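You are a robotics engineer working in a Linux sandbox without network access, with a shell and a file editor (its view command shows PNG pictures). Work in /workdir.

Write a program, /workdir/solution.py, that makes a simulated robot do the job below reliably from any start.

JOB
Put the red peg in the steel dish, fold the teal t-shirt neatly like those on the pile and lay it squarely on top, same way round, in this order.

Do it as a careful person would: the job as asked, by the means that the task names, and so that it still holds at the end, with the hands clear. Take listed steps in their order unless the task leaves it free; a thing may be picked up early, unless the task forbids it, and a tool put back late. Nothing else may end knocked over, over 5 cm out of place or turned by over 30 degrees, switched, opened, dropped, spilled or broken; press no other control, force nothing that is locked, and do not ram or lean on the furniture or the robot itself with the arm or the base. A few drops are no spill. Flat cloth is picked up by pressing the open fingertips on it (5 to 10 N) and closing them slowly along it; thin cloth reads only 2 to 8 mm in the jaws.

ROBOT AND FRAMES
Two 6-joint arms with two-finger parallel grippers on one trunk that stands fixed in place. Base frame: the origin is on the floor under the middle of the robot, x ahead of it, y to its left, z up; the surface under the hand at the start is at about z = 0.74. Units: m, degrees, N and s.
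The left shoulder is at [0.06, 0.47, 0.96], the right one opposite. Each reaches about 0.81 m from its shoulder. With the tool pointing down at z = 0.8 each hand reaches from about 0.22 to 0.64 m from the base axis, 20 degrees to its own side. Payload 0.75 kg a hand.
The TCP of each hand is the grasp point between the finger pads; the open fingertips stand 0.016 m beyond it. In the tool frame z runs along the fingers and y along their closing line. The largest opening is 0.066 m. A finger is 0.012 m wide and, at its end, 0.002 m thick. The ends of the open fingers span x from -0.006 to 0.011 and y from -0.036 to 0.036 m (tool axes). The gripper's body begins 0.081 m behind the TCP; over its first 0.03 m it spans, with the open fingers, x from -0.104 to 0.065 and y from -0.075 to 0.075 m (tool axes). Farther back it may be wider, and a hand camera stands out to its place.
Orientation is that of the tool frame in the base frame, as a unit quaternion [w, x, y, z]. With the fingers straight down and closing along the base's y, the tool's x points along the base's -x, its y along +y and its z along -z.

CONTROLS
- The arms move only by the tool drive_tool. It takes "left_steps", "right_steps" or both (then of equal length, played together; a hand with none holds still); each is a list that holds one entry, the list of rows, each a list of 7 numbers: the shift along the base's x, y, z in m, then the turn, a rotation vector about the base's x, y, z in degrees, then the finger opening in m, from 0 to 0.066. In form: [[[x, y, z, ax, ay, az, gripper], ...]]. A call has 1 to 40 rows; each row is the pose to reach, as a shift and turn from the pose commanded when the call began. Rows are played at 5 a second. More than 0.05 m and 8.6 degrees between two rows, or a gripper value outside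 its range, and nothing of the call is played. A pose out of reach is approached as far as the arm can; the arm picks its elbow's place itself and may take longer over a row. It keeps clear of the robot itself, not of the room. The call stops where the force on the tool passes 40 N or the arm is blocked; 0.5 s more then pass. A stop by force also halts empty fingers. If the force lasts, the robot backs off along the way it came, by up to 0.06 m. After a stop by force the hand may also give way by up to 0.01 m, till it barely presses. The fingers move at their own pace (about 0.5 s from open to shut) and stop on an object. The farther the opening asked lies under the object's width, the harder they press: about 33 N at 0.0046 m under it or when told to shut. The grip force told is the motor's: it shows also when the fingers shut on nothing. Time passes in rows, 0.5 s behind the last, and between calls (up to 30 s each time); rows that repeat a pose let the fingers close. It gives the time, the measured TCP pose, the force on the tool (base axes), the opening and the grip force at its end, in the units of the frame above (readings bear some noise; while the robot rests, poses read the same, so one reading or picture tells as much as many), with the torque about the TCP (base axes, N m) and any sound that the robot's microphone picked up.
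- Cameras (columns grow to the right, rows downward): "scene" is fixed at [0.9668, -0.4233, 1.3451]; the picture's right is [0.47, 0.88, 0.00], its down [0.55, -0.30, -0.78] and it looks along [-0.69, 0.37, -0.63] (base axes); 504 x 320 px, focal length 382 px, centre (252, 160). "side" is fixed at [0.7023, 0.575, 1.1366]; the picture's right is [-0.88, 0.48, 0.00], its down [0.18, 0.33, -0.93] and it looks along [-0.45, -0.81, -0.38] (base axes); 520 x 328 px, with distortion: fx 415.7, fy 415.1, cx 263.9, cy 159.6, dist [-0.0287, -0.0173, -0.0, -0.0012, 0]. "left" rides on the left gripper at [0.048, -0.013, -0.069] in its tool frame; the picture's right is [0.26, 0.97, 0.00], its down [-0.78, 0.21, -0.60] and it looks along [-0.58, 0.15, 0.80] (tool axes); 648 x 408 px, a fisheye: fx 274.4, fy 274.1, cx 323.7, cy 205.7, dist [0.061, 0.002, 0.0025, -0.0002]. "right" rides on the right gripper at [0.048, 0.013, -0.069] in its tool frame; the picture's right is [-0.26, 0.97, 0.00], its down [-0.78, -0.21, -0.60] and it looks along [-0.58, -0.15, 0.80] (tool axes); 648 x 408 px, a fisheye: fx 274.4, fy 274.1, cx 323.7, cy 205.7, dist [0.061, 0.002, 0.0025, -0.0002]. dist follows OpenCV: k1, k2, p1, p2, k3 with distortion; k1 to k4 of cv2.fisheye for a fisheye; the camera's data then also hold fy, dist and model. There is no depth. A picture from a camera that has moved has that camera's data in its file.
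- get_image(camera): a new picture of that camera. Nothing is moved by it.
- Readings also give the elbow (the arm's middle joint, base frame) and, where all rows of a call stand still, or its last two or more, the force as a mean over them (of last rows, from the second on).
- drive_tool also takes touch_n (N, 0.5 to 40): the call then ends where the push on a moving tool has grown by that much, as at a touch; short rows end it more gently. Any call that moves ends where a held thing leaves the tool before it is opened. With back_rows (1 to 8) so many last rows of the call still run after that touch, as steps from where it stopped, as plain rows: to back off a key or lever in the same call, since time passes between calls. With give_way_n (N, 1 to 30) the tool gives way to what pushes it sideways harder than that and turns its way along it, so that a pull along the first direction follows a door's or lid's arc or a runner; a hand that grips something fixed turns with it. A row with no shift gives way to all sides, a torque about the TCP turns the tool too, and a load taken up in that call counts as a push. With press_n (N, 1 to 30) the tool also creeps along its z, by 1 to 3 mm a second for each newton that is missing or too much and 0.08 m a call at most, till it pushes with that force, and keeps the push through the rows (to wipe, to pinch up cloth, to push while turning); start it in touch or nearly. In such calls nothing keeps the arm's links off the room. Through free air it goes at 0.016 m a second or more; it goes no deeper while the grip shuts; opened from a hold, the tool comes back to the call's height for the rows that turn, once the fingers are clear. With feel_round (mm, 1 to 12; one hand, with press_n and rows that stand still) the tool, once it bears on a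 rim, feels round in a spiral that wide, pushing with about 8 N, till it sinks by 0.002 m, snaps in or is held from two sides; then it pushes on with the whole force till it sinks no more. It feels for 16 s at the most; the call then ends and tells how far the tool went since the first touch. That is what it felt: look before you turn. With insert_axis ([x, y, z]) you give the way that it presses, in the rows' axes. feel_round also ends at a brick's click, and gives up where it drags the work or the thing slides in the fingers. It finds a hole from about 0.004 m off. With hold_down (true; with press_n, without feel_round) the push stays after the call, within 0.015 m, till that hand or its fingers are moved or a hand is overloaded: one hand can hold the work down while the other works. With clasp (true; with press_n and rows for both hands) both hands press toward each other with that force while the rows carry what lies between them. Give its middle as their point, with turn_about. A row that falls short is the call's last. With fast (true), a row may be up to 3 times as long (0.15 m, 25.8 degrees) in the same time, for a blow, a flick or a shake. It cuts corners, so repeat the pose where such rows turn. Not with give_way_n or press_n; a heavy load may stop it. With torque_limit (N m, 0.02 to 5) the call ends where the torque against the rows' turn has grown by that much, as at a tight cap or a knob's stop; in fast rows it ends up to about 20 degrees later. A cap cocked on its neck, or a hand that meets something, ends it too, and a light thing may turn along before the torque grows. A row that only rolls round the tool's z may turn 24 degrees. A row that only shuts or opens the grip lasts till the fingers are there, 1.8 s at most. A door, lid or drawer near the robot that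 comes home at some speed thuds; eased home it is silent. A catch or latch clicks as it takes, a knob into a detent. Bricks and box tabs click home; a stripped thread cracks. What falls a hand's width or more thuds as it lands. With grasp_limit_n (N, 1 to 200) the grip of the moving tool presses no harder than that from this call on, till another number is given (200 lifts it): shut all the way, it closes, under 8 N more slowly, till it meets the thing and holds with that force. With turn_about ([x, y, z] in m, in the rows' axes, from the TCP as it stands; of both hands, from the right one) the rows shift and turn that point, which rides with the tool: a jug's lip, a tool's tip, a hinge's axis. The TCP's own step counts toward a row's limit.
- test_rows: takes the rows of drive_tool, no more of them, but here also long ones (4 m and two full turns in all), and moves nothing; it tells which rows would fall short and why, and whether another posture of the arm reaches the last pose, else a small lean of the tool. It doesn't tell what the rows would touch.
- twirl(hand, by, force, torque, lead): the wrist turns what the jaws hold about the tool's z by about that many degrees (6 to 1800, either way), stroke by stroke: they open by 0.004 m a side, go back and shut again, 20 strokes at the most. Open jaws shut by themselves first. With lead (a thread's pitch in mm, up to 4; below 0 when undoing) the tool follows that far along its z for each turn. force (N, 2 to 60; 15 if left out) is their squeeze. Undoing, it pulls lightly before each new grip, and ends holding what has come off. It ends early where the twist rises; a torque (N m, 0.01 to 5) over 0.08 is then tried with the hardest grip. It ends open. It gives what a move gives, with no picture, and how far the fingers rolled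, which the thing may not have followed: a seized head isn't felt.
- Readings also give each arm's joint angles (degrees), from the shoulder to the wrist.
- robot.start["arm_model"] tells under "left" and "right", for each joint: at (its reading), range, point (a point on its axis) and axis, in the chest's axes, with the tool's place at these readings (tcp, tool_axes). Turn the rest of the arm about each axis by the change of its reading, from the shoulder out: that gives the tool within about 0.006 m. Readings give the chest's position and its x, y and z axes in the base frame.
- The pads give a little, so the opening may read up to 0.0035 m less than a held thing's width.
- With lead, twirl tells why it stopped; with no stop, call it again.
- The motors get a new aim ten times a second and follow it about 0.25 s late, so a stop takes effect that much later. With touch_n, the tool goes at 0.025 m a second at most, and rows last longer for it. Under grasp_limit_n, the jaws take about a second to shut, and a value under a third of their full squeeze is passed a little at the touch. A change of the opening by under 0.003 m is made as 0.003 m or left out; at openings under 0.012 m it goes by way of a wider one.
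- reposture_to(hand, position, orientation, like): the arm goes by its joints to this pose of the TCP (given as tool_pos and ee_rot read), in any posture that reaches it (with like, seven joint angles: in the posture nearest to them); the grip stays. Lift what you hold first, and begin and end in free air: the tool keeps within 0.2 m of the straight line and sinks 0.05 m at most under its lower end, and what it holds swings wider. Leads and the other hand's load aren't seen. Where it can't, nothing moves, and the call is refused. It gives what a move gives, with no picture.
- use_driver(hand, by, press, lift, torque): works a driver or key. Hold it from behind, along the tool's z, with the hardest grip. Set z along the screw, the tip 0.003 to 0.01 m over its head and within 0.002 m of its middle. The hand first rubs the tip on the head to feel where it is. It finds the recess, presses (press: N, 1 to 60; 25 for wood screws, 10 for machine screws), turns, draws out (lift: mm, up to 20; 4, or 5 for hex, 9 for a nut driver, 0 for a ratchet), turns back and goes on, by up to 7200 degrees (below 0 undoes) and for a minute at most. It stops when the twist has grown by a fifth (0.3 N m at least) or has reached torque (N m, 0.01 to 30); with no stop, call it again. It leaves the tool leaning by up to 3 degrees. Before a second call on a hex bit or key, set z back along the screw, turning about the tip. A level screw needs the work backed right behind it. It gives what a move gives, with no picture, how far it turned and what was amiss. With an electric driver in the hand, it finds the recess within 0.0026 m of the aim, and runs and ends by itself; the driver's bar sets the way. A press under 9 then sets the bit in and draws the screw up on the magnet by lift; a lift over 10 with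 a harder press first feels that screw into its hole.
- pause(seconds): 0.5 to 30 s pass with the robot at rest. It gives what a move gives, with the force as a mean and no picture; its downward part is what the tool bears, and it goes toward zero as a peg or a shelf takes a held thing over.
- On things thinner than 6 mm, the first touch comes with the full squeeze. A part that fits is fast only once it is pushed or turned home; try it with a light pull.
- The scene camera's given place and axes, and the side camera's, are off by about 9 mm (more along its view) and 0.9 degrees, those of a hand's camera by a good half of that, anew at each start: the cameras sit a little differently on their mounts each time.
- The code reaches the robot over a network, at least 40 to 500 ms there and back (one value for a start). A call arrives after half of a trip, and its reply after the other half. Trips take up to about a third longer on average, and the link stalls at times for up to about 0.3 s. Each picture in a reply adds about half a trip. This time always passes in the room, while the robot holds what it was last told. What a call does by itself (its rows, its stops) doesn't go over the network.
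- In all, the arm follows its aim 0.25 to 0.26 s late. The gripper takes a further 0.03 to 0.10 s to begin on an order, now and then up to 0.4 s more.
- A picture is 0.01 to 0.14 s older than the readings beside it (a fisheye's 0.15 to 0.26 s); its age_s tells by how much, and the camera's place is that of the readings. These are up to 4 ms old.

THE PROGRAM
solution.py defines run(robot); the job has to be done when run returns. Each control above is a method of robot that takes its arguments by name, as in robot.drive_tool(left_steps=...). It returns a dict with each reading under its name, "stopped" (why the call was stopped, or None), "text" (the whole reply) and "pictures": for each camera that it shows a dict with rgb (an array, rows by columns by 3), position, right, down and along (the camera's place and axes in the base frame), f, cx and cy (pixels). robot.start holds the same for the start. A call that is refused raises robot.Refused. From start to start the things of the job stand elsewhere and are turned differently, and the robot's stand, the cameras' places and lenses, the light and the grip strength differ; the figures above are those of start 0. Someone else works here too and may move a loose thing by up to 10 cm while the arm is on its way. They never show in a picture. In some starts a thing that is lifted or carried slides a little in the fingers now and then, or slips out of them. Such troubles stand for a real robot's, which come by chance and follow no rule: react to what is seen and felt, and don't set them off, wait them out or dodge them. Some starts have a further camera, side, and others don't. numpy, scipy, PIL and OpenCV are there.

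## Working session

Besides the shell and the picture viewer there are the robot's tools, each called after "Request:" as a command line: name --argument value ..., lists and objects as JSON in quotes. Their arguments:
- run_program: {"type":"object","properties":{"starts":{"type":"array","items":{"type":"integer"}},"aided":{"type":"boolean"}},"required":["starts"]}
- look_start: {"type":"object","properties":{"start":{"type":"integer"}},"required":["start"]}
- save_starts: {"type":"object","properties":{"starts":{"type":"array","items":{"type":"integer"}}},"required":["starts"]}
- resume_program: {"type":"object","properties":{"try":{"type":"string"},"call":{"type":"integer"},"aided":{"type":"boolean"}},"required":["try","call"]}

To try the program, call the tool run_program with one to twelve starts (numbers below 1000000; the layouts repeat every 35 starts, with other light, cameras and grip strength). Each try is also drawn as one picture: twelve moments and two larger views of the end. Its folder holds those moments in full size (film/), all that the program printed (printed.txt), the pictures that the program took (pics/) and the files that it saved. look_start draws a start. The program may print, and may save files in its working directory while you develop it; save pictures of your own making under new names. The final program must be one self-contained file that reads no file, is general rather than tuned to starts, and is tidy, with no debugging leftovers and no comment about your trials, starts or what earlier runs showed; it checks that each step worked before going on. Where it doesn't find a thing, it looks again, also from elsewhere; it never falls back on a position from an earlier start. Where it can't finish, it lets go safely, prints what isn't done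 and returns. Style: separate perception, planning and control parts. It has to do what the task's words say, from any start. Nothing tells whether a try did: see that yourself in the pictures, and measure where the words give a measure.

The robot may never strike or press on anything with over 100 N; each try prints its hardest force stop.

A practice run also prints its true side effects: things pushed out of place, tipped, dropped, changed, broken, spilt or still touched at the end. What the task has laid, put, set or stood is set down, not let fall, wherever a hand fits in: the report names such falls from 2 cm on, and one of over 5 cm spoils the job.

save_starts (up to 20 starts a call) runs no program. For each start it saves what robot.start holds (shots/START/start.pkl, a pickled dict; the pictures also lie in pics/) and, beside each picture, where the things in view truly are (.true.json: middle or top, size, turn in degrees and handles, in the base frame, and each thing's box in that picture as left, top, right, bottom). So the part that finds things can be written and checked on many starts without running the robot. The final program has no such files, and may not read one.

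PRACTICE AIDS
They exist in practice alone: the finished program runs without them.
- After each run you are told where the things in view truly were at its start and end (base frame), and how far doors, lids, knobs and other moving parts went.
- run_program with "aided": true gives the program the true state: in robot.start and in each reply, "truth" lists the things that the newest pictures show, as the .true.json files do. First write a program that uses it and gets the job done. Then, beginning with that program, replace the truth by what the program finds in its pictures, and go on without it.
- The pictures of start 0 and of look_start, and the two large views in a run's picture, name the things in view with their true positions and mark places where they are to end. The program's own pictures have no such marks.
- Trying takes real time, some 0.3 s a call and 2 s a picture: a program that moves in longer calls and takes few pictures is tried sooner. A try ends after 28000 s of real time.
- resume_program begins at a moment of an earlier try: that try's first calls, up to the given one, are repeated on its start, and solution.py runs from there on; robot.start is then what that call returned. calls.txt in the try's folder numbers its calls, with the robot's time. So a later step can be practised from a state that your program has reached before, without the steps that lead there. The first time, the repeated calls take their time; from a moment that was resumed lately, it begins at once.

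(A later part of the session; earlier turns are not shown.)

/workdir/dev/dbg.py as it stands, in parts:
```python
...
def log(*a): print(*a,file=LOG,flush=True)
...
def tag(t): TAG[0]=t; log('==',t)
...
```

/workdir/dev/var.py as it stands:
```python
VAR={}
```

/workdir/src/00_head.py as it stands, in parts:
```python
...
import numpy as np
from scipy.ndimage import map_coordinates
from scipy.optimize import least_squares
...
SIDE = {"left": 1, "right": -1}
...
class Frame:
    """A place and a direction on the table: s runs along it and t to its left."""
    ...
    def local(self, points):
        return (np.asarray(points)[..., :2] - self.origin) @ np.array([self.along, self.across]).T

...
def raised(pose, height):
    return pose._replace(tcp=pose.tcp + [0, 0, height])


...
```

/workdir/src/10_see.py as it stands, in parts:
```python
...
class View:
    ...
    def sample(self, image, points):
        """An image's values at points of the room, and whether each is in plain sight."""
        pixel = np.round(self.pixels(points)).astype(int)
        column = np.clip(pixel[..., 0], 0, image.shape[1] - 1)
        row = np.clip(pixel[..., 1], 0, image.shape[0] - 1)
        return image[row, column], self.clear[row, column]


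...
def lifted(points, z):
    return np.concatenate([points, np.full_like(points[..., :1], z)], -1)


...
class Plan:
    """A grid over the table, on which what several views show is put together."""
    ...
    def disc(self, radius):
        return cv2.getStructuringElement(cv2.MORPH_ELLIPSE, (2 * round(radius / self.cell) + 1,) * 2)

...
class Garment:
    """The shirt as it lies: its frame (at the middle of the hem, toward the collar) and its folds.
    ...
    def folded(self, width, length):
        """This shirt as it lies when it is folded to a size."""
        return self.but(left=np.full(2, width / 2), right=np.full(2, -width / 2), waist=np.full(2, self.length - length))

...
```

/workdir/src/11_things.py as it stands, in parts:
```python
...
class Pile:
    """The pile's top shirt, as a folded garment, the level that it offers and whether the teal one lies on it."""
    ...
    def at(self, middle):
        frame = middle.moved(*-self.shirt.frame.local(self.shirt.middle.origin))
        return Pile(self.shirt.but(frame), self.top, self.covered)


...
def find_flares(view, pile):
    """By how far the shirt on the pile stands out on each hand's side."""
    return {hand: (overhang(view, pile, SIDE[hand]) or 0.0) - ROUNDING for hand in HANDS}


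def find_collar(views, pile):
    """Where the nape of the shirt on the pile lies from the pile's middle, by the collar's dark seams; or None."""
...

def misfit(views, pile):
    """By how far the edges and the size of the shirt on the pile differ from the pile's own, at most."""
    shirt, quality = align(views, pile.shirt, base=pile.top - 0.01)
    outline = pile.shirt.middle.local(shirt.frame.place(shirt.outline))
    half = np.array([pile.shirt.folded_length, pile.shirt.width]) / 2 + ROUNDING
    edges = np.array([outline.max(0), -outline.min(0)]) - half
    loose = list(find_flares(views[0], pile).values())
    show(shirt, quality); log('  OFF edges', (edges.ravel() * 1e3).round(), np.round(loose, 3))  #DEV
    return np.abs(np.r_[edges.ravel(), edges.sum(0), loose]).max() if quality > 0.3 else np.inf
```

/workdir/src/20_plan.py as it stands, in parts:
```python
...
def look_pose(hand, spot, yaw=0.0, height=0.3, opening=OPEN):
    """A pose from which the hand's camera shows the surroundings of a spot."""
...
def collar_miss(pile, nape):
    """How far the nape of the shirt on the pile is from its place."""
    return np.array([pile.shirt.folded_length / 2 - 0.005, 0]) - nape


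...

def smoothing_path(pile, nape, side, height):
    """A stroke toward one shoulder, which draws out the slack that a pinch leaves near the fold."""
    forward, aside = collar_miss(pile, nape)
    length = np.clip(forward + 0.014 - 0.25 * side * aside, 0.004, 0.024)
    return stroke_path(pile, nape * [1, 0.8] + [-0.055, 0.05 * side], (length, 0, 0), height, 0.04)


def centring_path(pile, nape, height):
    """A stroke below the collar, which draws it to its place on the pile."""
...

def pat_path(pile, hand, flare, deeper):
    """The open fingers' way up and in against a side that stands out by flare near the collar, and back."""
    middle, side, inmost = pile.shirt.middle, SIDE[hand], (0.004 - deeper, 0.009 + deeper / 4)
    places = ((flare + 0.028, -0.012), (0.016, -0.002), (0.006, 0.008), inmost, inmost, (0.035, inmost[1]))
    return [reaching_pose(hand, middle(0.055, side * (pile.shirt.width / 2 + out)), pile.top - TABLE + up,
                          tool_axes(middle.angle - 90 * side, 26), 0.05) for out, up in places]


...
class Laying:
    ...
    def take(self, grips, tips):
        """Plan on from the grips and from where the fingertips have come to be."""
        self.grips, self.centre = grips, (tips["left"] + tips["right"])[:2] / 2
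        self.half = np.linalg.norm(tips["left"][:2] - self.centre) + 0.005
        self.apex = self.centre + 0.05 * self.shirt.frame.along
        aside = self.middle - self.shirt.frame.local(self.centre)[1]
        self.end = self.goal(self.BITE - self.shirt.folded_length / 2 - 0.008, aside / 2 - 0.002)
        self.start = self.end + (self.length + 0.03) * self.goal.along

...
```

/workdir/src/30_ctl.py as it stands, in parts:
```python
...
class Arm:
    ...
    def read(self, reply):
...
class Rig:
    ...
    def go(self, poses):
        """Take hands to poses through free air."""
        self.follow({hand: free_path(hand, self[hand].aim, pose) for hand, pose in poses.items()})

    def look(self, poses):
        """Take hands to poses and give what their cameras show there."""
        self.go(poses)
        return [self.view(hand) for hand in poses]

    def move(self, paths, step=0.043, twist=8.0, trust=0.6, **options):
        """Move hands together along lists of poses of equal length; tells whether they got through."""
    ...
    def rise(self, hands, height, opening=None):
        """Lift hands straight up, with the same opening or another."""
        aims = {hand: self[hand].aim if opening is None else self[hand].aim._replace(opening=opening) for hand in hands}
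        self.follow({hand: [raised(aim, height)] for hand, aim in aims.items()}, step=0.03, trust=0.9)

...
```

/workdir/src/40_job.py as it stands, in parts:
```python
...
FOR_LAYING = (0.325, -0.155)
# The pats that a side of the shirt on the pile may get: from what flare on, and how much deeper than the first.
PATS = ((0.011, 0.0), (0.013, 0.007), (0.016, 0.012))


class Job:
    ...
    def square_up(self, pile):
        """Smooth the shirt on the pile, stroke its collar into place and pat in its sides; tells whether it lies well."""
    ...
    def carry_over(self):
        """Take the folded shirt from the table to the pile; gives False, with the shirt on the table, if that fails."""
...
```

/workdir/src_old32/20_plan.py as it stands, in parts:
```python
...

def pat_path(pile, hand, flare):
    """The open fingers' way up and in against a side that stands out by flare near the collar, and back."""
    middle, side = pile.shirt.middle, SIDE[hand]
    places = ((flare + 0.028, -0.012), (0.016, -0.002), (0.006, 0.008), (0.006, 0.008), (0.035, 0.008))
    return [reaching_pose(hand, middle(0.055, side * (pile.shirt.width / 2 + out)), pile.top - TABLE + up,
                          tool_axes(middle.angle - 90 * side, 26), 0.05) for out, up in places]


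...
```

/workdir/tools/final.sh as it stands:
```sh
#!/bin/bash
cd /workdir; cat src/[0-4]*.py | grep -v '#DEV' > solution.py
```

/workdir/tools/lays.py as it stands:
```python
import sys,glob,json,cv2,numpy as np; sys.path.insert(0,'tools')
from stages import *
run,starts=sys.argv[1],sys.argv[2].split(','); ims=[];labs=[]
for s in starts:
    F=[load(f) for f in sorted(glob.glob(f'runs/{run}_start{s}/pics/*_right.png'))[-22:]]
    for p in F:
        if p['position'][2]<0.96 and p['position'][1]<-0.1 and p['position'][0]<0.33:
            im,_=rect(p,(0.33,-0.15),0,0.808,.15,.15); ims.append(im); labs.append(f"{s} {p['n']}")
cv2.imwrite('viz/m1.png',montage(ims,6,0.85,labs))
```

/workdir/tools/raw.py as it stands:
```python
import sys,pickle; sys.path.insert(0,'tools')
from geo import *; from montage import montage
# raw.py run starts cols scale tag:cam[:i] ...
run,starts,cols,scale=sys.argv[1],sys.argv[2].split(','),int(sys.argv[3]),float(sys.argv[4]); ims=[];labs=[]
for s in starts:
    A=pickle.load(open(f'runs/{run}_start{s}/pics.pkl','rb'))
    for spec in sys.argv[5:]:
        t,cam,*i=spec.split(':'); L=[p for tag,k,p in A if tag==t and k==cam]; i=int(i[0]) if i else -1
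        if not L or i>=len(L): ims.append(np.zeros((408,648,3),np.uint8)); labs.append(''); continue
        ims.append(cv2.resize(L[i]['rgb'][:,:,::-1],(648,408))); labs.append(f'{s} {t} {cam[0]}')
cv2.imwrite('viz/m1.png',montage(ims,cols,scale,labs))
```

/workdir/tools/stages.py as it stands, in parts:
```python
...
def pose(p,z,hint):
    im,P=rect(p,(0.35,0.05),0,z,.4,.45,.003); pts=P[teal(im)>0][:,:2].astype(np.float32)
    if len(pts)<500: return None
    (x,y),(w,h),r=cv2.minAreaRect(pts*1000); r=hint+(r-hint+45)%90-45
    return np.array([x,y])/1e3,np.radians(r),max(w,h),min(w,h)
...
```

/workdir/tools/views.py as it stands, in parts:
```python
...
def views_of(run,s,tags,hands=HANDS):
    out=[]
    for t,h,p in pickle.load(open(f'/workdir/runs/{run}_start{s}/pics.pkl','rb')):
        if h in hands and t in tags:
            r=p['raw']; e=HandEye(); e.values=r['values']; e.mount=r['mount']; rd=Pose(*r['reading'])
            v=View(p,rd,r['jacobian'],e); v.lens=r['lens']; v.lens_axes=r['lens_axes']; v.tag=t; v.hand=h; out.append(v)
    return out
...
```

View /workdir/viz/m1.png

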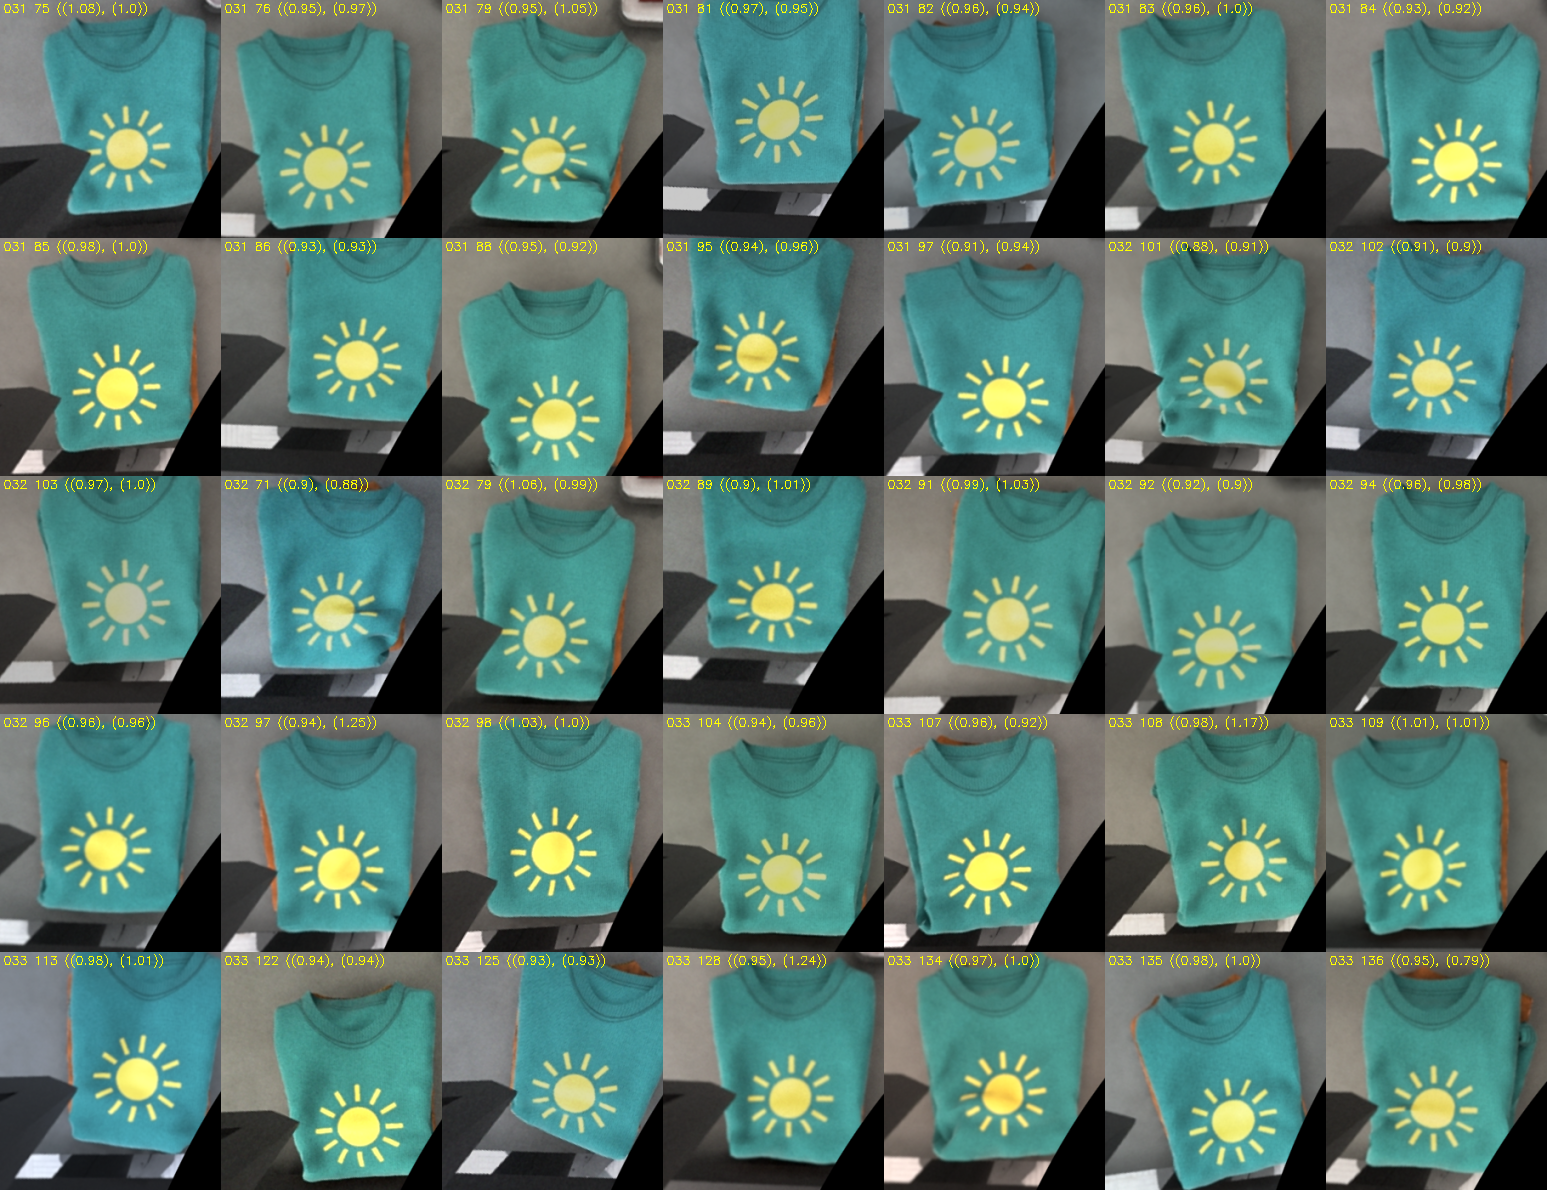

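```bash
cd /workdir && ls runs/*/log.txt | sed 's/_start.*//' | sort | uniq -c | tail -5; f=$(ls runs/030*/log.txt 2>/dev/null | head -1); echo $f; grep -il "stroke\|nape\|collar" runs/0{28,29,30,31}*/log.txt 2>/dev/null | head -40; grep -n "DEV" src/*.py | head -40
```

```text
     12 runs/024
     12 runs/025
      3 runs/027
      3 runs/028
     12 runs/029

runs/029_start1/log.txt
runs/029_start11/log.txt
runs/029_start12/log.txt
runs/029_start13/log.txt
runs/029_start14/log.txt
runs/029_start32/log.txt
runs/029_start36/log.txt
runs/029_start47/log.txt
runs/029_start51/log.txt
runs/029_start6/log.txt
runs/029_start65/log.txt
src/10_see.py:367:    show(*max(fits, key=lambda pair: pair[1]))  #DEV
src/11_things.py:44:    log('  dish score', round(score, 2))  #DEV
src/11_things.py:88:        log('  seams', round(front * 1e3, 2), round(back * 1e3, 2))  #DEV
src/11_things.py:112:    log('  pile q', round(quality, 2))  #DEV
src/11_things.py:153:    show(shirt, quality); log('  OFF edges', (edges.ravel() * 1e3).round(), np.round(loose, 3))  #DEV
src/30_ctl.py:97:        self.shown = reply  #DEV
src/40_job.py:54:        tag('cal')  #DEV
src/40_job.py:62:            show(self.shirt, quality)  #DEV
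src/40_job.py:68:        tag('side')  #DEV
src/40_job.py:80:        report(self)  #DEV
src/40_job.py:109:        tag('peg')  #DEV
src/40_job.py:131:        tag('dish')  #DEV
src/40_job.py:133:        report(self)  #DEV
src/40_job.py:142:        tag('peg check')  #DEV
src/40_job.py:147:        report(self)  #DEV
src/40_job.py:172:            show(self.shirt, quality)  #DEV
src/40_job.py:188:        tag(('rot', 'slid', 'strip', 'turned')[len(self.shirt.folds)])  #DEV
src/40_job.py:197:            tag('slide%d' % (1 + len(self.shirt.folds)))  #DEV
src/40_job.py:206:        name = TAG[0]  #DEV
src/40_job.py:208:            tag(name + ' hover')  #DEV
src/40_job.py:213:            for hand, (seen, quality) in fits.items(): log('  local', hand, ((seen.frame(*pinches[hand].point) - shirt.frame(*pinches[hand].point)) * 1000).round(), round(quality, 2))  #DEV
src/40_job.py:221:            tag(name + ' pinch'); [rig.view(hand) for hand in hands]  #DEV
src/40_job.py:225:            log('  MISSED', hands)  #DEV
src/40_job.py:239:        log('  SLIPPED')  #DEV
src/40_job.py:256:                tag(('rot', 'near', 'far', 'half')[len(self.shirt.folds)])  #DEV
src/40_job.py:265:        tag('near')  #DEV
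src/40_job.py:270:        tag('far')  #DEV
src/40_job.py:290:        tag('half')  #DEV
src/40_job.py:301:        tag('half lifted'); scene(rig)  #DEV
src/40_job.py:304:        tag('half landed'); scene(rig); [rig.view(hand) for hand in HANDS]; log('  LAND', [frame.local(rig[hand].tip).round(3) for hand in HANDS], 'slant', [round(np.degrees(np.arcsin(rig[hand].pose.axes[:2, 2] @ frame.along))) for hand in HANDS])  #DEV
src/40_job.py:315:            log('  middle', middle.origin.round(3))  #DEV
src/40_job.py:318:            tag('slide4')  #DEV
src/40_job.py:329:        tag('end' if self.pile.covered else 'pile')  #DEV
src/40_job.py:336:                report(self)  #DEV
src/40_job.py:365:            tag('push')  #DEV
src/40_job.py:382:            tag('return')  #DEV
src/40_job.py:390:            rig = self.rig; tag('endside'); rig.look({"right": hand_pose(home.origin + [0.03, 0.22], 0.14, 90, -15)}); scene(rig); [log('  FINAL', t) for t in rig.shown.get('truth', []) if 'shirt' in t['name']]  #DEV
src/40_job.py:412:            tag('on pile')  #DEV
src/40_job.py:415:            log('  NAPE', nape is not None and (nape * 1e3).round(), 'height', height, flares); state(self); [log('  END', t) for t in rig.shown.get('truth', []) if 'shirt' in t['name']]  #DEV
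src/40_job.py:420:                tag('smooth')  #DEV
```

```bash
cd /workdir && grep -n -i -A9 "== stroke" runs/029_start*/log.txt | grep -v "truth\|END" | cut -c1-230 | head -90; grep -n "def state" -A8 dev/*.py | head -30
```

```text
runs/029_start11/log.txt:308:== stroke
runs/029_start11/log.txt-309-t=298.7 right tip [ 0.363 -0.173  0.869] err [-3. -6. -0.] dR [-1.  -0.6  0.5] F [1.5 2.8 6.7] w 0.0499
runs/029_start11/log.txt-310-t=299.6 right tip [ 0.364 -0.172  0.835] err [-1. -5.  1.] dR [-0.7 -0.4  0.1] F [1.3 1.4 5. ] w 0.0499
runs/029_start11/log.txt-311-t=301.0 right tip [ 0.364 -0.168  0.813] err [-1. -1.  4.] dR [ 0.2 -0.1  0.1] F [ 1.7  3.2 13.7] w 0.05
runs/029_start11/log.txt-312-t=302.9 right tip [ 0.381 -0.151  0.813] err [1. 1. 4.] dR [0.  0.1 0.2] F [-12.4 -12.4   2.8] w 0.0499
runs/029_start11/log.txt-313-t=304.0 right tip [ 0.382 -0.149  0.871] err [2. 3. 2.] dR [0.5 0.1 0.3] F [-0.7 -0.5 -8.3] w 0.0499
runs/029_start11/log.txt-314-== on pile
runs/029_start11/log.txt-315-t=307.2 right tip [ 0.342 -0.173  1.064] err [2. 3. 3.] dR [ 0.1  0.9 -0.2] F [-0.9 -2.3 -8.8] w 0.0639
runs/029_start11/log.txt-317-t=310.6 right tip [ 0.329 -0.16   1.056] err [-1.  2. -5.] dR [-0.4  0.6 -0.9] F [11.2 11.5  4.2] w 0.0639
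--
runs/029_start12/log.txt:294:== stroke
runs/029_start12/log.txt-295-t=276.5 right tip [ 0.364 -0.142  0.871] err [-3. -6. -0.] dR [-1.1 -0.7  0.7] F [ 1.3 -0.2  6.5] w 0.0502
runs/029_start12/log.txt-296-t=277.3 right tip [ 0.364 -0.138  0.835] err [-4. -2. -2.] dR [-0.5 -0.4  0.9] F [1.1 1.7 5.2] w 0.0502
runs/029_start12/log.txt-297-t=278.6 right tip [ 0.366 -0.135  0.812] err [-2.  1.  1.] dR [-0.1 -0.1  0.2] F [-0.5  0.5  7. ] w 0.0502
runs/029_start12/log.txt-298-t=280.5 right tip [ 0.378 -0.164  0.812] err [-0. -1.  1.] dR [-0.2  0.2  0.1] F [12.4 12.9 -3. ] w 0.0502
runs/029_start12/log.txt-299-t=281.7 right tip [ 0.384 -0.161  0.877] err [5. 2. 5.] dR [-0.2 -0.2 -0.7] F [ 0.8 -0.7 -8.8] w 0.0502
runs/029_start12/log.txt-300-== on pile
runs/029_start12/log.txt-301-t=284.8 right tip [ 0.342 -0.169  1.068] err [1. 2. 7.] dR [ 0.6  0.9 -0.2] F [-6.7 -8.3 -8.4] w 0.0661
runs/029_start12/log.txt-303-t=288.2 right tip [ 0.33  -0.153  1.051] err [ -1.   2. -10.] dR [ 0.   1.  -0.8] F [13.6 14.1  6.4] w 0.0661
--
runs/029_start13/log.txt:297:== stroke
runs/029_start13/log.txt-298-t=332.6 right tip [ 0.381 -0.177  0.865] err [-3. -6. -2.] dR [-1.  -0.1  0.7] F [0.1 1.4 5.6] w 0.0496
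runs/029_start13/log.txt-299-t=333.7 right tip [ 0.383 -0.174  0.832] err [-1. -4.  0.] dR [-0.5 -0.4  0.7] F [3.4 3.3 5.1] w 0.0496
runs/029_start13/log.txt-300-t=335.3 right tip [ 0.385 -0.172  0.811] err [ 1. -2.  4.] dR [-0.1 -0.7  0.2] F [ 4.2  2.9 12.6] w 0.05
runs/029_start13/log.txt-301-t=337.5 right tip [ 0.379 -0.142  0.811] err [2. 1. 4.] dR [-0.3 -0.6 -0.4] F [-10.9 -12.8   1.8] w 0.0496
runs/029_start13/log.txt-302-t=338.8 right tip [ 0.38  -0.139  0.869] err [3. 3. 2.] dR [-0.4 -0.6 -0.5] F [-0.9 -2.3 -8.3] w 0.0496
runs/029_start13/log.txt-303-== on pile
runs/029_start13/log.txt-304-t=342.2 right tip [ 0.346 -0.172  1.067] err [2. 1. 7.] dR [ 0.2  1.7 -0.3] F [-3.7 -6.1 -9.8] w 0.0656
runs/029_start13/log.txt-306-t=346.3 right tip [ 0.333 -0.155  1.055] err [-1.  3. -6.] dR [-0.   0.5 -0.5] F [14.7 16.2  8.8] w 0.0656
--
runs/029_start36/log.txt:318:== stroke
runs/029_start36/log.txt-319-t=293.2 right tip [ 0.403 -0.181  0.868] err [-3. -7. -0.] dR [-0.9 -0.4  0.8] F [2.  3.2 6.2] w 0.0502
runs/029_start36/log.txt-320-t=294.1 right tip [ 0.404 -0.18   0.834] err [-2. -6.  1.] dR [-0.7 -0.6  0.5] F [3.5 0.5 5.8] w 0.0502
runs/029_start36/log.txt-321-t=295.3 right tip [ 0.404 -0.177  0.812] err [-2. -3.  3.] dR [-0.4  0.2  0.1] F [-8.6 -7.8 11.1] w 0.0505
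runs/029_start36/log.txt-322-t=297.2 right tip [ 0.4   -0.151  0.813] err [2. 1. 4.] dR [-0.1 -0.5 -0.5] F [-11.9 -14.    2.9] w 0.0502
runs/029_start36/log.txt-323-t=298.2 right tip [ 0.4   -0.146  0.871] err [2. 7. 2.] dR [-0.5  0.  -0.6] F [-0.1 -1.2 -9.2] w 0.0502
runs/029_start36/log.txt-324-== on pile
runs/029_start36/log.txt-325-t=301.3 right tip [ 0.365 -0.177  1.068] err [ 1. -2.  8.] dR [ 0.6  1.6 -0. ] F [-10.  -11.2 -11.5] w 0.066
runs/029_start36/log.txt-327-t=304.6 right tip [ 0.353 -0.157  1.052] err [-0.  3. -9.] dR [ 0.2  0.8 -0.4] F [17.8 17.7  9.3] w 0.066
dev/dbg.py:77:def state(j):
dev/dbg.py-78-    rig=j.rig; E={t['name']:t for t in rig.shown.get('truth',[]) if 'shirt' in t['name']}
dev/dbg.py-79-    if 'teal t-shirt' not in E: return
dev/dbg.py-80-    o=E.get('folded orange t-shirt'); F=Frame(o['centre'],o['yaw']+90) if o else j.pile.shirt.middle; t=E['teal t-shirt']
dev/dbg.py-81-    F=F if abs(wrap(F.angle-j.pile.shirt.middle.angle))<90 else F.moved(0,0,180)
dev/dbg.py-82-    f=lambda p:'(%4.0f %4.0f %3.0f)'%(*F.local(p)*1e3,p[2]*1e3-802)
dev/dbg.py-83-    C=sorted(t['corners'],key=lambda p:bearing(F.local(p)))
dev/dbg.py-84-    log('  EXP neck',f(t['neck']),'cor',*map(f,C),'top',round(t['top_z']*1e3-802),[(E[k]['centre'][:2],E[k]['yaw']) for k in E if 'teal' not in k and 'yellow' not in k])
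```

```bash
cd /workdir && cp -r src src_old33 && python3 - <<'E'
import re
def sub(f,a,b):
    t=open(f).read(); assert t.count(a)==1,(f,a,t.count(a)); open(f,'w').write(t.replace(a,b))
sub('src/00_head.py','from scipy.ndimage import map_coordinates','from scipy.ndimage import binary_fill_holes, map_coordinates')
sub('src/11_things.py','def misfit(views, pile):','''def find_slack(views, pile):
    """How much cloth lies in creases across the shirt on the pile, by how far its round print is shortened."""
    plan, spreads = Plan(pile.shirt.middle, (-0.15, 0.06), (-0.12, 0.12), 0.001), []
    for view in views:
        teal = view.sample(view.teal(), lifted(plan.points, pile.top + 0.012))[0]
        printed = cv2.morphologyEx((binary_fill_holes(teal) & ~teal).astype(np.uint8), cv2.MORPH_OPEN, plan.disc(0.001))
        if printed.sum() > 2000:
            spreads.append(plan.local[printed > 0].std(0))
    # What a finger or the picture's edge hides in one view, the other one shows.
    along, across = np.max(spreads, 0) if spreads else (1, 1)
    return 0.14 * (1 - along / across)


def misfit(views, pile):''')
sub('src/20_plan.py','''def smoothing_path(pile, nape, side, height):''','''def smoothing_path(pile, nape, slack, side, height):''')
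sub('src/20_plan.py','''    length = np.clip(forward + 0.014 - 0.25 * side * aside, 0.004, 0.024)
''','''    length = np.clip(min(slack, forward + 0.017) - 0.2 * side * aside, 0.004, 0.018)
''')
sub('src/20_plan.py','def pat_path(pile, hand, flare, deeper):','def pat_path(pile, hand, flare):')
sub('src/20_plan.py','''    middle, side, inmost = pile.shirt.middle, SIDE[hand], (0.004 - deeper, 0.009 + deeper / 4)
    places = ((flare + 0.028, -0.012), (0.016, -0.002), (0.006, 0.008), inmost, inmost, (0.035, inmost[1]))
''','''    middle, side = pile.shirt.middle, SIDE[hand]
    places = ((flare + 0.028, -0.012), (0.016, -0.002), (0.006, 0.008), (0.006, 0.008), (0.035, 0.008))
''')
sub('src/20_plan.py','self.shirt.folded_length / 2 - 0.008, aside','self.shirt.folded_length / 2 - 0.005, aside')
sub('src/40_job.py','''# The pats that a side of the shirt on the pile may get: from what flare on, and how much deeper than the first.
PATS = ((0.011, 0.0), (0.013, 0.007), (0.016, 0.012))
''','')
E
grep -n "def square_up" -A46 src/40_job.py; ls runs/033_start125/pics | grep png | tr '\n' ' '; sed -n 1,6p tools/strip.py tools/raw.py tools/lays.py
```

```text
403:    def square_up(self, pile):
404-        """Smooth the shirt on the pile, stroke its collar into place and pat in its sides; tells whether it lies well."""
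405-        rig, middle = self.rig, pile.shirt.middle
406-        left_clear = {"left": look_pose("left", middle.origin + [0.03, 0.3], 30, 0.2)}
407-        rig.go(left_clear)
408-        smoothed, strokes, pats, height, before = False, 5, list(PATS), 0.016, None
409-        while True:
410-            tag('on pile')  #DEV
411-            views = [rig.look({"right": look_pose("right", middle.origin + [0.02, 0], yaw, 0.32)})[0] for yaw in (70, 0)]
412-            nape, flares = find_collar(views, pile), find_flares(views[0], pile)
413-            log('  NAPE', nape is not None and (nape * 1e3).round(), 'height', height, flares); state(self); [log('  END', t) for t in rig.shown.get('truth', []) if 'shirt' in t['name']]  #DEV
414-            if nape is None:
415-                return False
416-            (forward, aside), hand = collar_miss(pile, nape), max(flares, key=flares.get)
417-            if not smoothed:
418-                tag('smooth')  #DEV
419-                for side in SIDE.values():
420-                    self.touch_up("right", smoothing_path(pile, nape, side, height))
421-                smoothed = True
422-            elif strokes and (forward > 0.011 or abs(aside) > 0.013):
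423-                if before is not None and np.linalg.norm(nape - before) < 0.006:
424-                    height -= 0.003
425-                tag('stroke')  #DEV
426-                self.touch_up("right", centring_path(pile, nape, height))
427-                strokes, before = strokes - 1, nape
428-            elif pats and flares[hand] > pats[0][0]:
429-                tag('pat')  #DEV
430-                self.touch_up(hand, pat_path(pile, hand, flares[hand], pats.pop(0)[1]), 0.008)
431-                rig.go(left_clear)
432-                before = None
433-            else:
434-                return max(misfit(views, pile), abs(aside)) < 0.025
435-
436-    def touch_up(self, hand, path, step=0.015):
437-        """Come down gently to a path at the shirt on the pile, follow it and rise."""
438-        rig = self.rig
439-        rig.go({hand: raised(path[0], 0.07)})
440-        rig.move({hand: raised(path[0], 0.025)})
441-        if rig.move({hand: path[0]}, step=0.01, trust=0.0):
442-            rig.move({hand: path}, step=step, trust=0.0)
443-        rig.rise([hand], 0.07)
444-
445-    def carry_over(self):
446-        """Take the folded shirt from the table to the pile; gives False, with the shirt on the table, if that fails."""
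447-        rig = self.rig
448-        tag('bundle')  #DEV
449-        views = rig.look({"left": look_pose("left", self.shirt.middle.origin + [0.02, 0.05], -60, 0.25),
000_left.png 000_right.png 000_scene.png 000_side.png 002_left.png 003_right.png 005_left.png 007_right.png 009_left.png 010_right.png 013_left.png 014_right.png 017_right.png 019_right.png 022_right.png 024_right.png 032_right.png 039_right.png 040_right.png 050_left.png 051_right.png 053_left.png 055_right.png 066_left.png 067_right.png 076_left.png 077_right.png 080_left.png 081_right.png 092_left.png 093_right.png 102_left.png 103_right.png 107_left.png 108_right.png 116_left.png 117_right.png 125_left.png 126_right.png 134_left.png 135_right.png 143_left.png 144_right.png 147_right.png 160_right.png 162_left.png 163_right.png 167_left.png 168_right.png 181_right.png 187_right.png 192_right.png 194_right.png 207_right.png 210_right.png 217_right.png 220_right.png 229_right.png 231_right.png 238_right.png 241_right.png 248_right.png 250_right.png 274_right.png 284_right.png 294_right.png 303_right.png import sys,pickle,re; sys.path.insert(0,'tools')
from geo import *; from montage import montage
# strip.py run starts cols scale s0,s1,t,z tag...  top view in the shirt's own frame (last SHIRT line of that tag)
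def fuse(ps,P):
    best=np.zeros(P.shape[:2]); out=np.zeros((*P.shape[:2],3),np.uint8)
    for p in ps:
```

View /workdir/runs/033_start125/film.png

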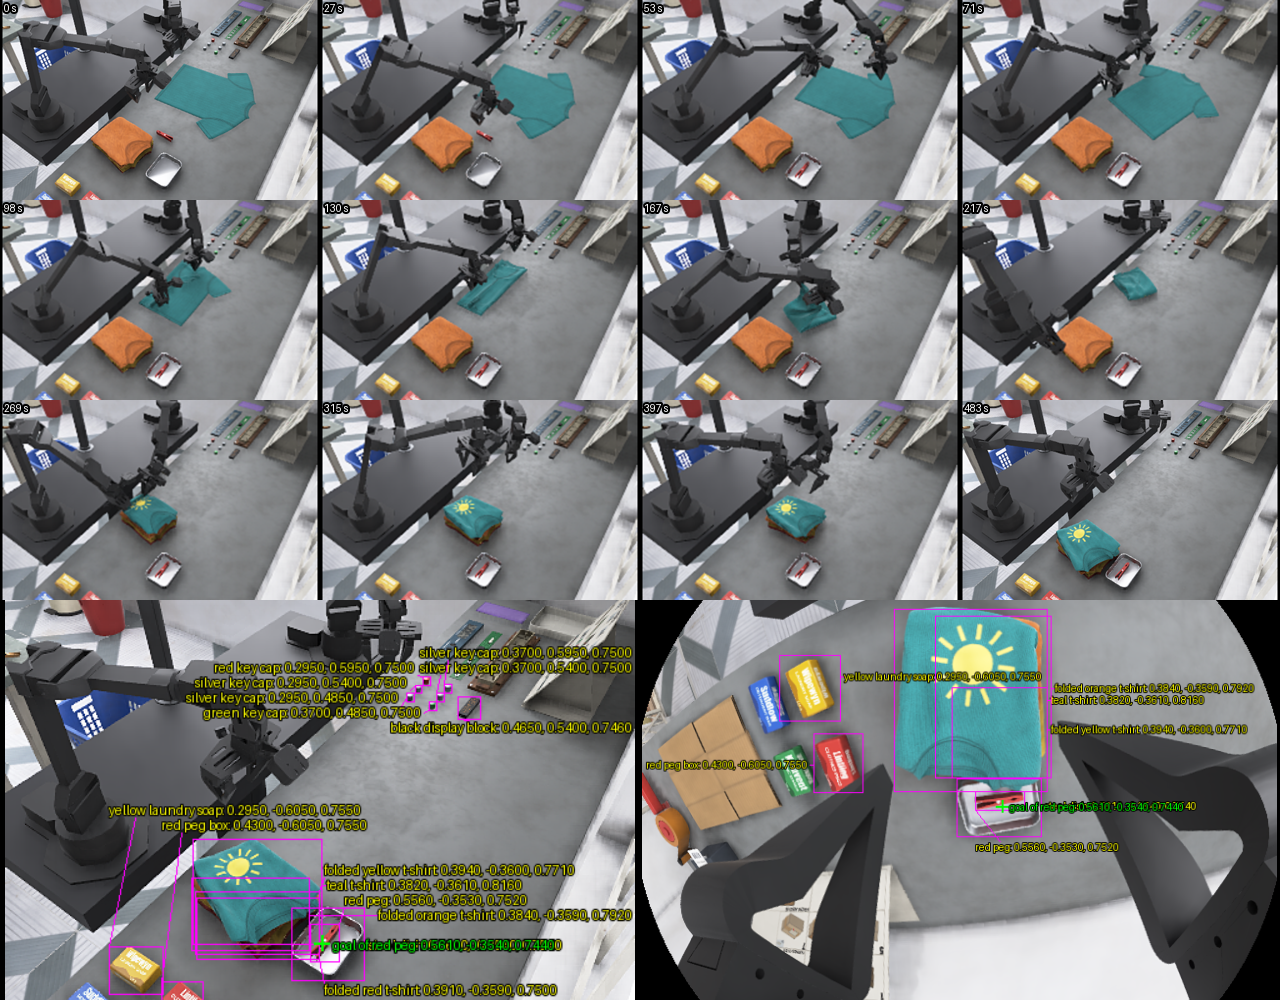

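```bash
cd /workdir && python3 - <<'E'
t=open('src/40_job.py').read()
a=t.index('    def square_up(self, pile):'); b=t.index('    def carry_over(self):')
new='''    def square_up(self, pile):
        """Stroke the collar into place, smooth out creases and pat in the sides; tells whether the shirt lies well."""
        rig, middle = self.rig, pile.shirt.middle
        left_clear = {"left": look_pose("left", middle.origin + [0.03, 0.3], 30, 0.2)}
        rig.go(left_clear)
        strokes, pats, height, press, before = 6, 2, 0.018, 0.002, None
        while True:
            tag('on pile')  #DEV
            views = [rig.look({"right": look_pose("right", middle.origin + [0.02, 0], yaw, 0.32)})[0] for yaw in (70, 0)]
            nape, slack, flares = find_collar(views, pile), find_slack(views, pile), find_flares(views[0], pile)
            log('  NAPE', nape is not None and (nape * 1e3).round(), 'slack', slack, 'height', height, flares)  #DEV
            if nape is None:
                return False
            (forward, aside), hand = collar_miss(pile, nape), max(flares, key=flares.get)
            # A stroke that the cloth has not followed is made again more firmly.
            if before is not None and np.linalg.norm(nape - before) < 0.004:
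                height, press = height - 0.003, press + 0.001
            if strokes and (forward > 0.011 or abs(aside) > 0.013):
                self.touch_up("right", centring_path(pile, nape, height), press)
                strokes, before = strokes - 1, nape
            elif strokes and slack > 0.009 and forward > -0.012:
                for side in SIDE.values():
                    self.touch_up("right", smoothing_path(pile, nape, slack, side, height), press)
                strokes, before = strokes - 1, nape
            elif pats and flares[hand] > 0.012:
                self.touch_up(hand, pat_path(pile, hand, flares[hand]), step=0.008)
                rig.go(left_clear)
                pats, before = pats - 1, None
            else:
                return max(misfit(views, pile), abs(aside)) < 0.025

    def touch_up(self, hand, path, press=np.inf, step=0.015):
        """Come down gently to a path at the shirt on the pile, follow it and rise.

        Where the cloth holds the hand up by more than press (m), the path is raised, lest it drag the pile along.
        """
        rig = self.rig
        rig.go({hand: raised(path[0], 0.07)})
        rig.move({hand: raised(path[0], 0.025)})
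        if rig.move({hand: path[0]}, step=0.01, trust=0.0):
            relief = max(rig[hand].pose.tcp[2] - path[0].tcp[2] - press, 0.0)
            rig.move({hand: [raised(pose, relief) for pose in path]}, step=step, trust=0.0)
        rig.rise([hand], 0.07)

'''
open('src/40_job.py','w').write(t[:a]+new+t[b:])
E
cat tools/mk.sh; sed -n 1,60p tools/dry.py; cat tools/views.py | head -50
```

```text
#!/bin/bash
cd /workdir; cat src/[0-4]*.py dev/starts.py dev/dbg.py "$@" > solution.py
# offline check: perfect robot, perception stubbed out
import sys,os,pickle,numpy as np,importlib.util,json,glob
from scipy.spatial.transform import Rotation as Rot
class Fake:
    class Refused(Exception): pass
    def __init__(s,k,S):
        s.start=pickle.load(open(f'/workdir/shots/{k}/start.pkl','rb')); s.T={}; s.S=S
        for f in glob.glob(f'/workdir/shots/{k}/pics/*.true.json'):
            for t in json.load(open(f))['things']: s.T[t['name']]=t
        s.r=dict(s.start); s.r['text']=''; s.r['stopped']=None; s.K={h:S.Chain(s.start,h) for h in S.HANDS}
    def drive_tool(s,left_steps=None,right_steps=None,**kw):
        r=dict(s.r); tr={}
        for h,st in(('left',left_steps),('right',right_steps)):
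            q=r[h+'_ee_rot']; R=Rot.from_quat([*q[1:],q[0]]); p=np.array(r[h+'_tool_pos']); tr[h]=[(p,R)]*40
            if st:
                a=np.array(st[0]); n=len(a); assert n<=40
                assert np.linalg.norm(np.diff(np.vstack([np.zeros(3),a[:,:3]]),axis=0),axis=1).max()<=0.05
                tr[h]=[(p+x[:3],Rot.from_rotvec(x[3:6],degrees=True)*R) for x in a]
                j=np.array(r[h+'_joint angles'])[[0,1,3,4,5,6]]
                for p,R in tr[h][::3]+tr[h][-1:]: j=s.K[h].inverse(s.S.Pose(p,R.as_matrix(),0),j)[0]
                r[h+'_joint angles']=np.insert(j,2,0)
                r[h+'_tool_pos']=p.tolist(); q=R.as_quat(); r[h+'_ee_rot']=[q[3],*q[:3]]; r[h+'_width']=max(0.003,a[-1,6])
        B=np.array([[x,y,z] for x,yy in((-0.104,0.04),(-0.07,0.04),(-0.03,0.075),(0,0.075),(0.035,0.075),(0.065,0.035)) for y in(-yy,-yy/2,0,yy/2,yy) for z in(-0.081,-0.105,-0.13,-0.15)]+[[0,y,z] for y in(-.036,.036) for z in(0.016,-0.03)])
        g=min(np.linalg.norm((tr['left'][i][0]+tr['left'][i][1].apply(B))[:,None]-(tr['right'][i][0]+tr['right'][i][1].apply(B)),axis=-1).min() for i in range(n))
        if g<0.035: s.S.log('  HANDS CLOSE',round(g,3))
        r['clock']+=n*0.2+0.6; s.r=r; return r
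    def get_image(s,camera): return {'pictures':s.start['pictures'],'text':''}
    def pause(s,seconds): return s.r
for k in map(int,sys.argv[1].split(',')):
    os.chdir('/tmp'); sp=importlib.util.spec_from_file_location('S','/workdir/solution.py'); S=importlib.util.module_from_spec(sp); sp.loader.exec_module(S)
    f=Fake(k,S); sh=f.T['teal t-shirt']; oc=np.array(sh['own_corners'])[:,:2]; hem=(oc[0]+oc[1])/2
    S.Arm.LAG=np.zeros(6); S.dump=lambda:0; S.find_mount=lambda v:np.zeros(3); S.FAKE=f
    S.calibrate=lambda v,e:(S.Garment(S.Frame(hem,S.bearing(np.array(sh['neck'][:2])-hem)),1.0),1.0)
    S.align=lambda v,g,**k:(g,1.0); S.search=lambda v,g,*a,**k:(g,1.0)
    if os.path.exists('/workdir/tools/stubs.py'): exec(open('/workdir/tools/stubs.py').read())
    S.run(f); t=''; bad={}
    for l in open('/tmp/log.txt').read().split('\n'):
        if l.startswith('=='): t=l
        if l.startswith(('  UNR','  PLA','  TAB','  HAN','  WRI','  ROL')): bad.setdefault((t,*l.split()[:2]),[]).append(l)
    print('start',k,'clock %.0f'%f.r['clock']); [print('  ',k[0],len(b),b[len(b)//2]) for k,b in bad.items()]
import pickle,glob,json,numpy as np
exec(''.join(open(f).read() for f in sorted(glob.glob('/workdir/src/[0-3]*.py'))))
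def views_of(run,s,tags,hands=HANDS):
    out=[]
    for t,h,p in pickle.load(open(f'/workdir/runs/{run}_start{s}/pics.pkl','rb')):
        if h in hands and t in tags:
            r=p['raw']; e=HandEye(); e.values=r['values']; e.mount=r['mount']; rd=Pose(*r['reading'])
            v=View(p,rd,r['jacobian'],e); v.lens=r['lens']; v.lens_axes=r['lens_axes']; v.tag=t; v.hand=h; out.append(v)
    return out
def things(s):
    T={}
    for f in glob.glob(f'/workdir/shots/{int(s)%35}/pics/*.true.json'):
        for t in json.load(open(f))['things']: T[t['name']]=t
    return T
```

```bash
cd /workdir && cat tools/stubs.py; cat > /tmp/t.py <<'E'
import sys,time; sys.path.insert(0,'/workdir/tools')
from views import *
def log(*a): pass
for s in (1,6,11,12,13,14,32,36,47,51,65):
    V=views_of('029',s,('on pile',),('right',))
    pile=Pile(Garment(Frame((0,0),0),1.0).folded(0.19,0.23),0.802).at(Frame((0.33,-0.155),0))
    t=time.time(); print(s,[round(find_slack(V[i:i+2],pile)*1e3,1) for i in range(0,len(V)-1,2)],len(V),round(time.time()-t,2))
E
python3 /tmp/t.py
```

```text
def _F(n,off=0): t=f.T[n]; return S.Frame(t['centre'],t['yaw']+off)
S.find_peg=lambda *a,**k:_F('red peg'); S.find_dish=lambda *a,**k:_F('steel dish')
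S.find_pile=lambda *a,**k:S.Pile(S.Garment(_F('folded orange t-shirt',90).moved(-0.3375,0),1.0).folded(0.189,0.229),0.80)
S.align=lambda v,g,*a,**k:(g,1.0)
S.find_dish.score=1
_n=[0]
def _al(v,g,*a,**k): _n[0]+=1; return g,1.0+1e-4*_n[0]
S.align=_al
_fp=S.find_pile
S.find_pile=lambda v,s,known=None:known or _fp()
_st={'peg':None}
_put=S.Job.set_peg_down
def _p(j,h): _put(j,h); _st['peg']=j.dish
S.Job.set_peg_down=_p
S.find_peg=lambda *a,**k:_st['peg'] or _F('red peg')
_h=S.Rig.holds
S.Rig.holds=lambda s,h,least=0:s[h].aim.opening<0.001
_ov=iter([0.03,-0.05,0.0,0,0,0,0])
S.overhang=lambda *a:next(_ov)
_nc=iter([S.np.array(x) for x in ((0.1,0.02),(0.11,0.035),(0.11,0.033),(0.085,-0.03))+((0.105,0.002),)*5])
S.find_collar=lambda *a:next(_nc)
_fl=iter([{'left':0,'right':0}]*4+[{'left':0.03,'right':0},{'left':0.012,'right':0.03},{'left':0.018,'right':0},{'left':0.02,'right':0}])
S.find_flares=lambda *a:next(_fl)
S.misfit=lambda *a:0.01
1 [np.float64(8.0)] 2 0.04
6 [np.float64(13.4)] 2 0.03
11 [np.float64(16.7), np.float64(-5.3)] 4 0.05
12 [np.float64(10.0), np.float64(-8.1)] 4 0.05
13 [np.float64(1.2), np.float64(0.7)] 4 0.05
14 [np.float64(1.4)] 2 0.03
32 [np.float64(6.8)] 2 0.03
36 [np.float64(5.7), np.float64(5.3)] 4 0.05
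47 [np.float64(3.1)] 2 0.03
51 [np.float64(1.6)] 2 0.03
65 [np.float64(2.1)] 2 0.03
```

```bash
cd /workdir && cat >> tools/stubs.py <<'E'
_nc=iter([S.np.array(x) for x in ((0.1,0.02),(0.101,0.021),(0.085,-0.03),(0.105,0.002),(0.106,0.002))+((0.118,0.002),)*9])
_sl=iter([0.02,0.02,0.02,0.015,0.015,0.0,0,0,0,0,0])
S.find_slack=lambda *a:next(_sl)
_fl=iter([{'left':0,'right':0}]*5+[{'left':0.03,'right':0},{'left':0.012,'right':0.03},{'left':0.018,'right':0},{'left':0.02,'right':0}])
E
tools/mk.sh dev/var.py && python3 tools/dry.py 0,12; grep -a "NAPE" /tmp/log.txt | cut -c1-140; tools/final.sh; python3 -m py_compile solution.py && cp solution.py final_v6.py; awk 'length>125' solution.py | wc -l; python3 -m pyflakes solution.py 2>&1 | head; grep -n "log(\|tag(\|show(\|DEV\|PATS" solution.py | grep -v "np.log"; diff final_v4.py solution.py
```

```text
Done.
start 0 clock 409
Done.
start 12 clock 408
  NAPE [100.  20.] slack 0.02 height 0.018 {'left': 0, 'right': 0}
  NAPE [101.  21.] slack 0.02 height 0.018 {'left': 0, 'right': 0}
  NAPE [ 85. -30.] slack 0.02 height 0.015 {'left': 0, 'right': 0}
  NAPE [105.   2.] slack 0.015 height 0.015 {'left': 0, 'right': 0}
  NAPE [106.   2.] slack 0.015 height 0.015 {'left': 0, 'right': 0}
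  NAPE [118.   2.] slack 0.0 height 0.012 {'left': 0.03, 'right': 0}
  NAPE [118.   2.] slack 0 height 0.012 {'left': 0.012, 'right': 0.03}
  NAPE [118.   2.] slack 0 height 0.012 {'left': 0.018, 'right': 0}
0
python3.13: No module named pyflakes
11c11
< from scipy.ndimage import map_coordinates
---
> from scipy.ndimage import binary_fill_holes, map_coordinates
678a679,691
> def find_slack(views, pile):
>     """How much cloth lies in creases across the shirt on the pile, by how far its round print is shortened."""
>     plan, spreads = Plan(pile.shirt.middle, (-0.15, 0.06), (-0.12, 0.12), 0.001), []
>     for view in views:
>         teal = view.sample(view.teal(), lifted(plan.points, pile.top + 0.012))[0]
>         printed = cv2.morphologyEx((binary_fill_holes(teal) & ~teal).astype(np.uint8), cv2.MORPH_OPEN, plan.disc(0.001))
>         if printed.sum() > 2000:
>             spreads.append(plan.local[printed > 0].std(0))
>     # What a finger or the picture's edge hides in one view, the other one shows.
>     along, across = np.max(spreads, 0) if spreads else (1, 1)
>     return 0.14 * (1 - along / across)
> 
> 
857,859c870,885
< def stroke_path(pile, nape, height):
<     """A light stroke of the open fingertips below the collar, which draws it to its place on the pile."""
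<     start = pile.shirt.middle.moved(nape[0] - 0.05, 0.8 * nape[1])
---
> def stroke_path(pile, start, change, height, opening):
>     """A light stroke of the right fingertips on the pile, from a spot by a shift and a turn, all in the pile's frame."""
>     frames = [pile.shirt.middle.moved(*start).moved(*share * np.array(change)) for share in np.linspace(0, 1, 6)]
>     return [reaching_pose("right", frame.origin, pile.top - TABLE + height, tool_axes(frame.angle), opening)
>             for frame in frames]
> 
> 
> def smoothing_path(pile, nape, slack, side, height):
>     """A stroke toward one shoulder, which draws out the slack that a pinch leaves near the fold."""
>     forward, aside = collar_miss(pile, nape)
>     length = np.clip(min(slack, forward + 0.017) - 0.2 * side * aside, 0.004, 0.018)
>     return stroke_path(pile, nape * [1, 0.8] + [-0.055, 0.05 * side], (length, 0, 0), height, 0.04)
> 
> 
> def centring_path(pile, nape, height):
>     """A stroke below the collar, which draws it to its place on the pile."""
863,866c889,890
<     swing = np.array([min(forward + 0.3 * abs(aside), 0.03), aside, 280 * aside])
<     frames = [start.moved(*share * swing) for share in np.linspace(0, 1, 6)]
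<     return [reaching_pose("right", frame.origin, pile.top - TABLE + height, tool_axes(frame.angle), 0.058)
<             for frame in frames]
---
>     swing = (min(forward + 0.3 * abs(aside), 0.03), aside, 280 * aside)
>     return stroke_path(pile, nape * [1, 0.8] - [0.05, 0], swing, height, 0.058)
1009c1033
<         self.end = self.goal(self.BITE - self.shirt.folded_length / 2 - 0.004, aside / 2 - 0.003)
---
>         self.end = self.goal(self.BITE - self.shirt.folded_length / 2 - 0.005, aside / 2 - 0.002)
1606c1630
<         """Stroke the collar to its place and pat in a side that stands out; tells whether the shirt lies well."""
---
>         """Stroke the collar into place, smooth out creases and pat in the sides; tells whether the shirt lies well."""
1610c1634
<         strokes, pats, height, before = 5, 3, 0.016, None
---
>         strokes, pats, height, press, before = 6, 2, 0.018, 0.002, None
1613c1637
<             nape, flares = find_collar(views, pile), find_flares(views[0], pile)
---
>             nape, slack, flares = find_collar(views, pile), find_slack(views, pile), find_flares(views[0], pile)
1616a1641,1643
>             # A stroke that the cloth has not followed is made again more firmly.
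>             if before is not None and np.linalg.norm(nape - before) < 0.004:
>                 height, press = height - 0.003, press + 0.001
1618,1620c1645
<                 if before is not None and np.linalg.norm(nape - before) < 0.006:
<                     height -= 0.003
<                 self.touch_up("right", stroke_path(pile, nape, height))
---
>                 self.touch_up("right", centring_path(pile, nape, height), press)
1622,1623c1647,1652
<             elif pats and flares[hand] > 0.011:
<                 self.touch_up(hand, pat_path(pile, hand, flares[hand]), 0.008)
---
>             elif strokes and slack > 0.009 and forward > -0.012:
>                 for side in SIDE.values():
>                     self.touch_up("right", smoothing_path(pile, nape, slack, side, height), press)
>                 strokes, before = strokes - 1, nape
>             elif pats and flares[hand] > 0.012:
>                 self.touch_up(hand, pat_path(pile, hand, flares[hand]), step=0.008)
1629,1630c1658,1662
<     def touch_up(self, hand, path, step=0.015):
<         """Come down gently to a path at the shirt on the pile, follow it and rise."""
---
>     def touch_up(self, hand, path, press=np.inf, step=0.015):
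>         """Come down gently to a path at the shirt on the pile, follow it and rise.
> 
>         Where the cloth holds the hand up by more than press (m), the path is raised, lest it drag the pile along.
>         """
1635c1667,1668
<             rig.move({hand: path}, step=step, trust=0.0)
---
>             relief = max(rig[hand].pose.tcp[2] - path[0].tcp[2] - press, 0.0)
>             rig.move({hand: [raised(pose, relief) for pose in path]}, step=step, trust=0.0)
```

```bash
cd /workdir && sed -i 's/elif strokes and slack > 0.009 and forward > -0.012:/elif strokes > 1 and slack > 0.009 and forward > -0.012:/' src/40_job.py && tools/mk.sh dev/var.py && python3 tools/dry.py 0 && tools/final.sh && python3 -m py_compile solution.py && cp solution.py final_v6.py && grep -c "" solution.py && grep -n "strokes > 1" solution.py && tail -12 solution.py
```

```text
Done.
start 0 clock 409
1716
1647:            elif strokes > 1 and slack > 0.009 and forward > -0.012:
        return out or 0.0


def run(robot):
    job = Job(robot)
    try:
        job.do()
    except (GiveUp, robot.Refused, ValueError) as reason:
        print(f"Stopped: {reason}.")
        with suppress(robot.Refused):
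            job.rig.let_go()
    print("Not done: " + "; ".join(job.to_do.values()) + "." if job.to_do else "Done.")
```

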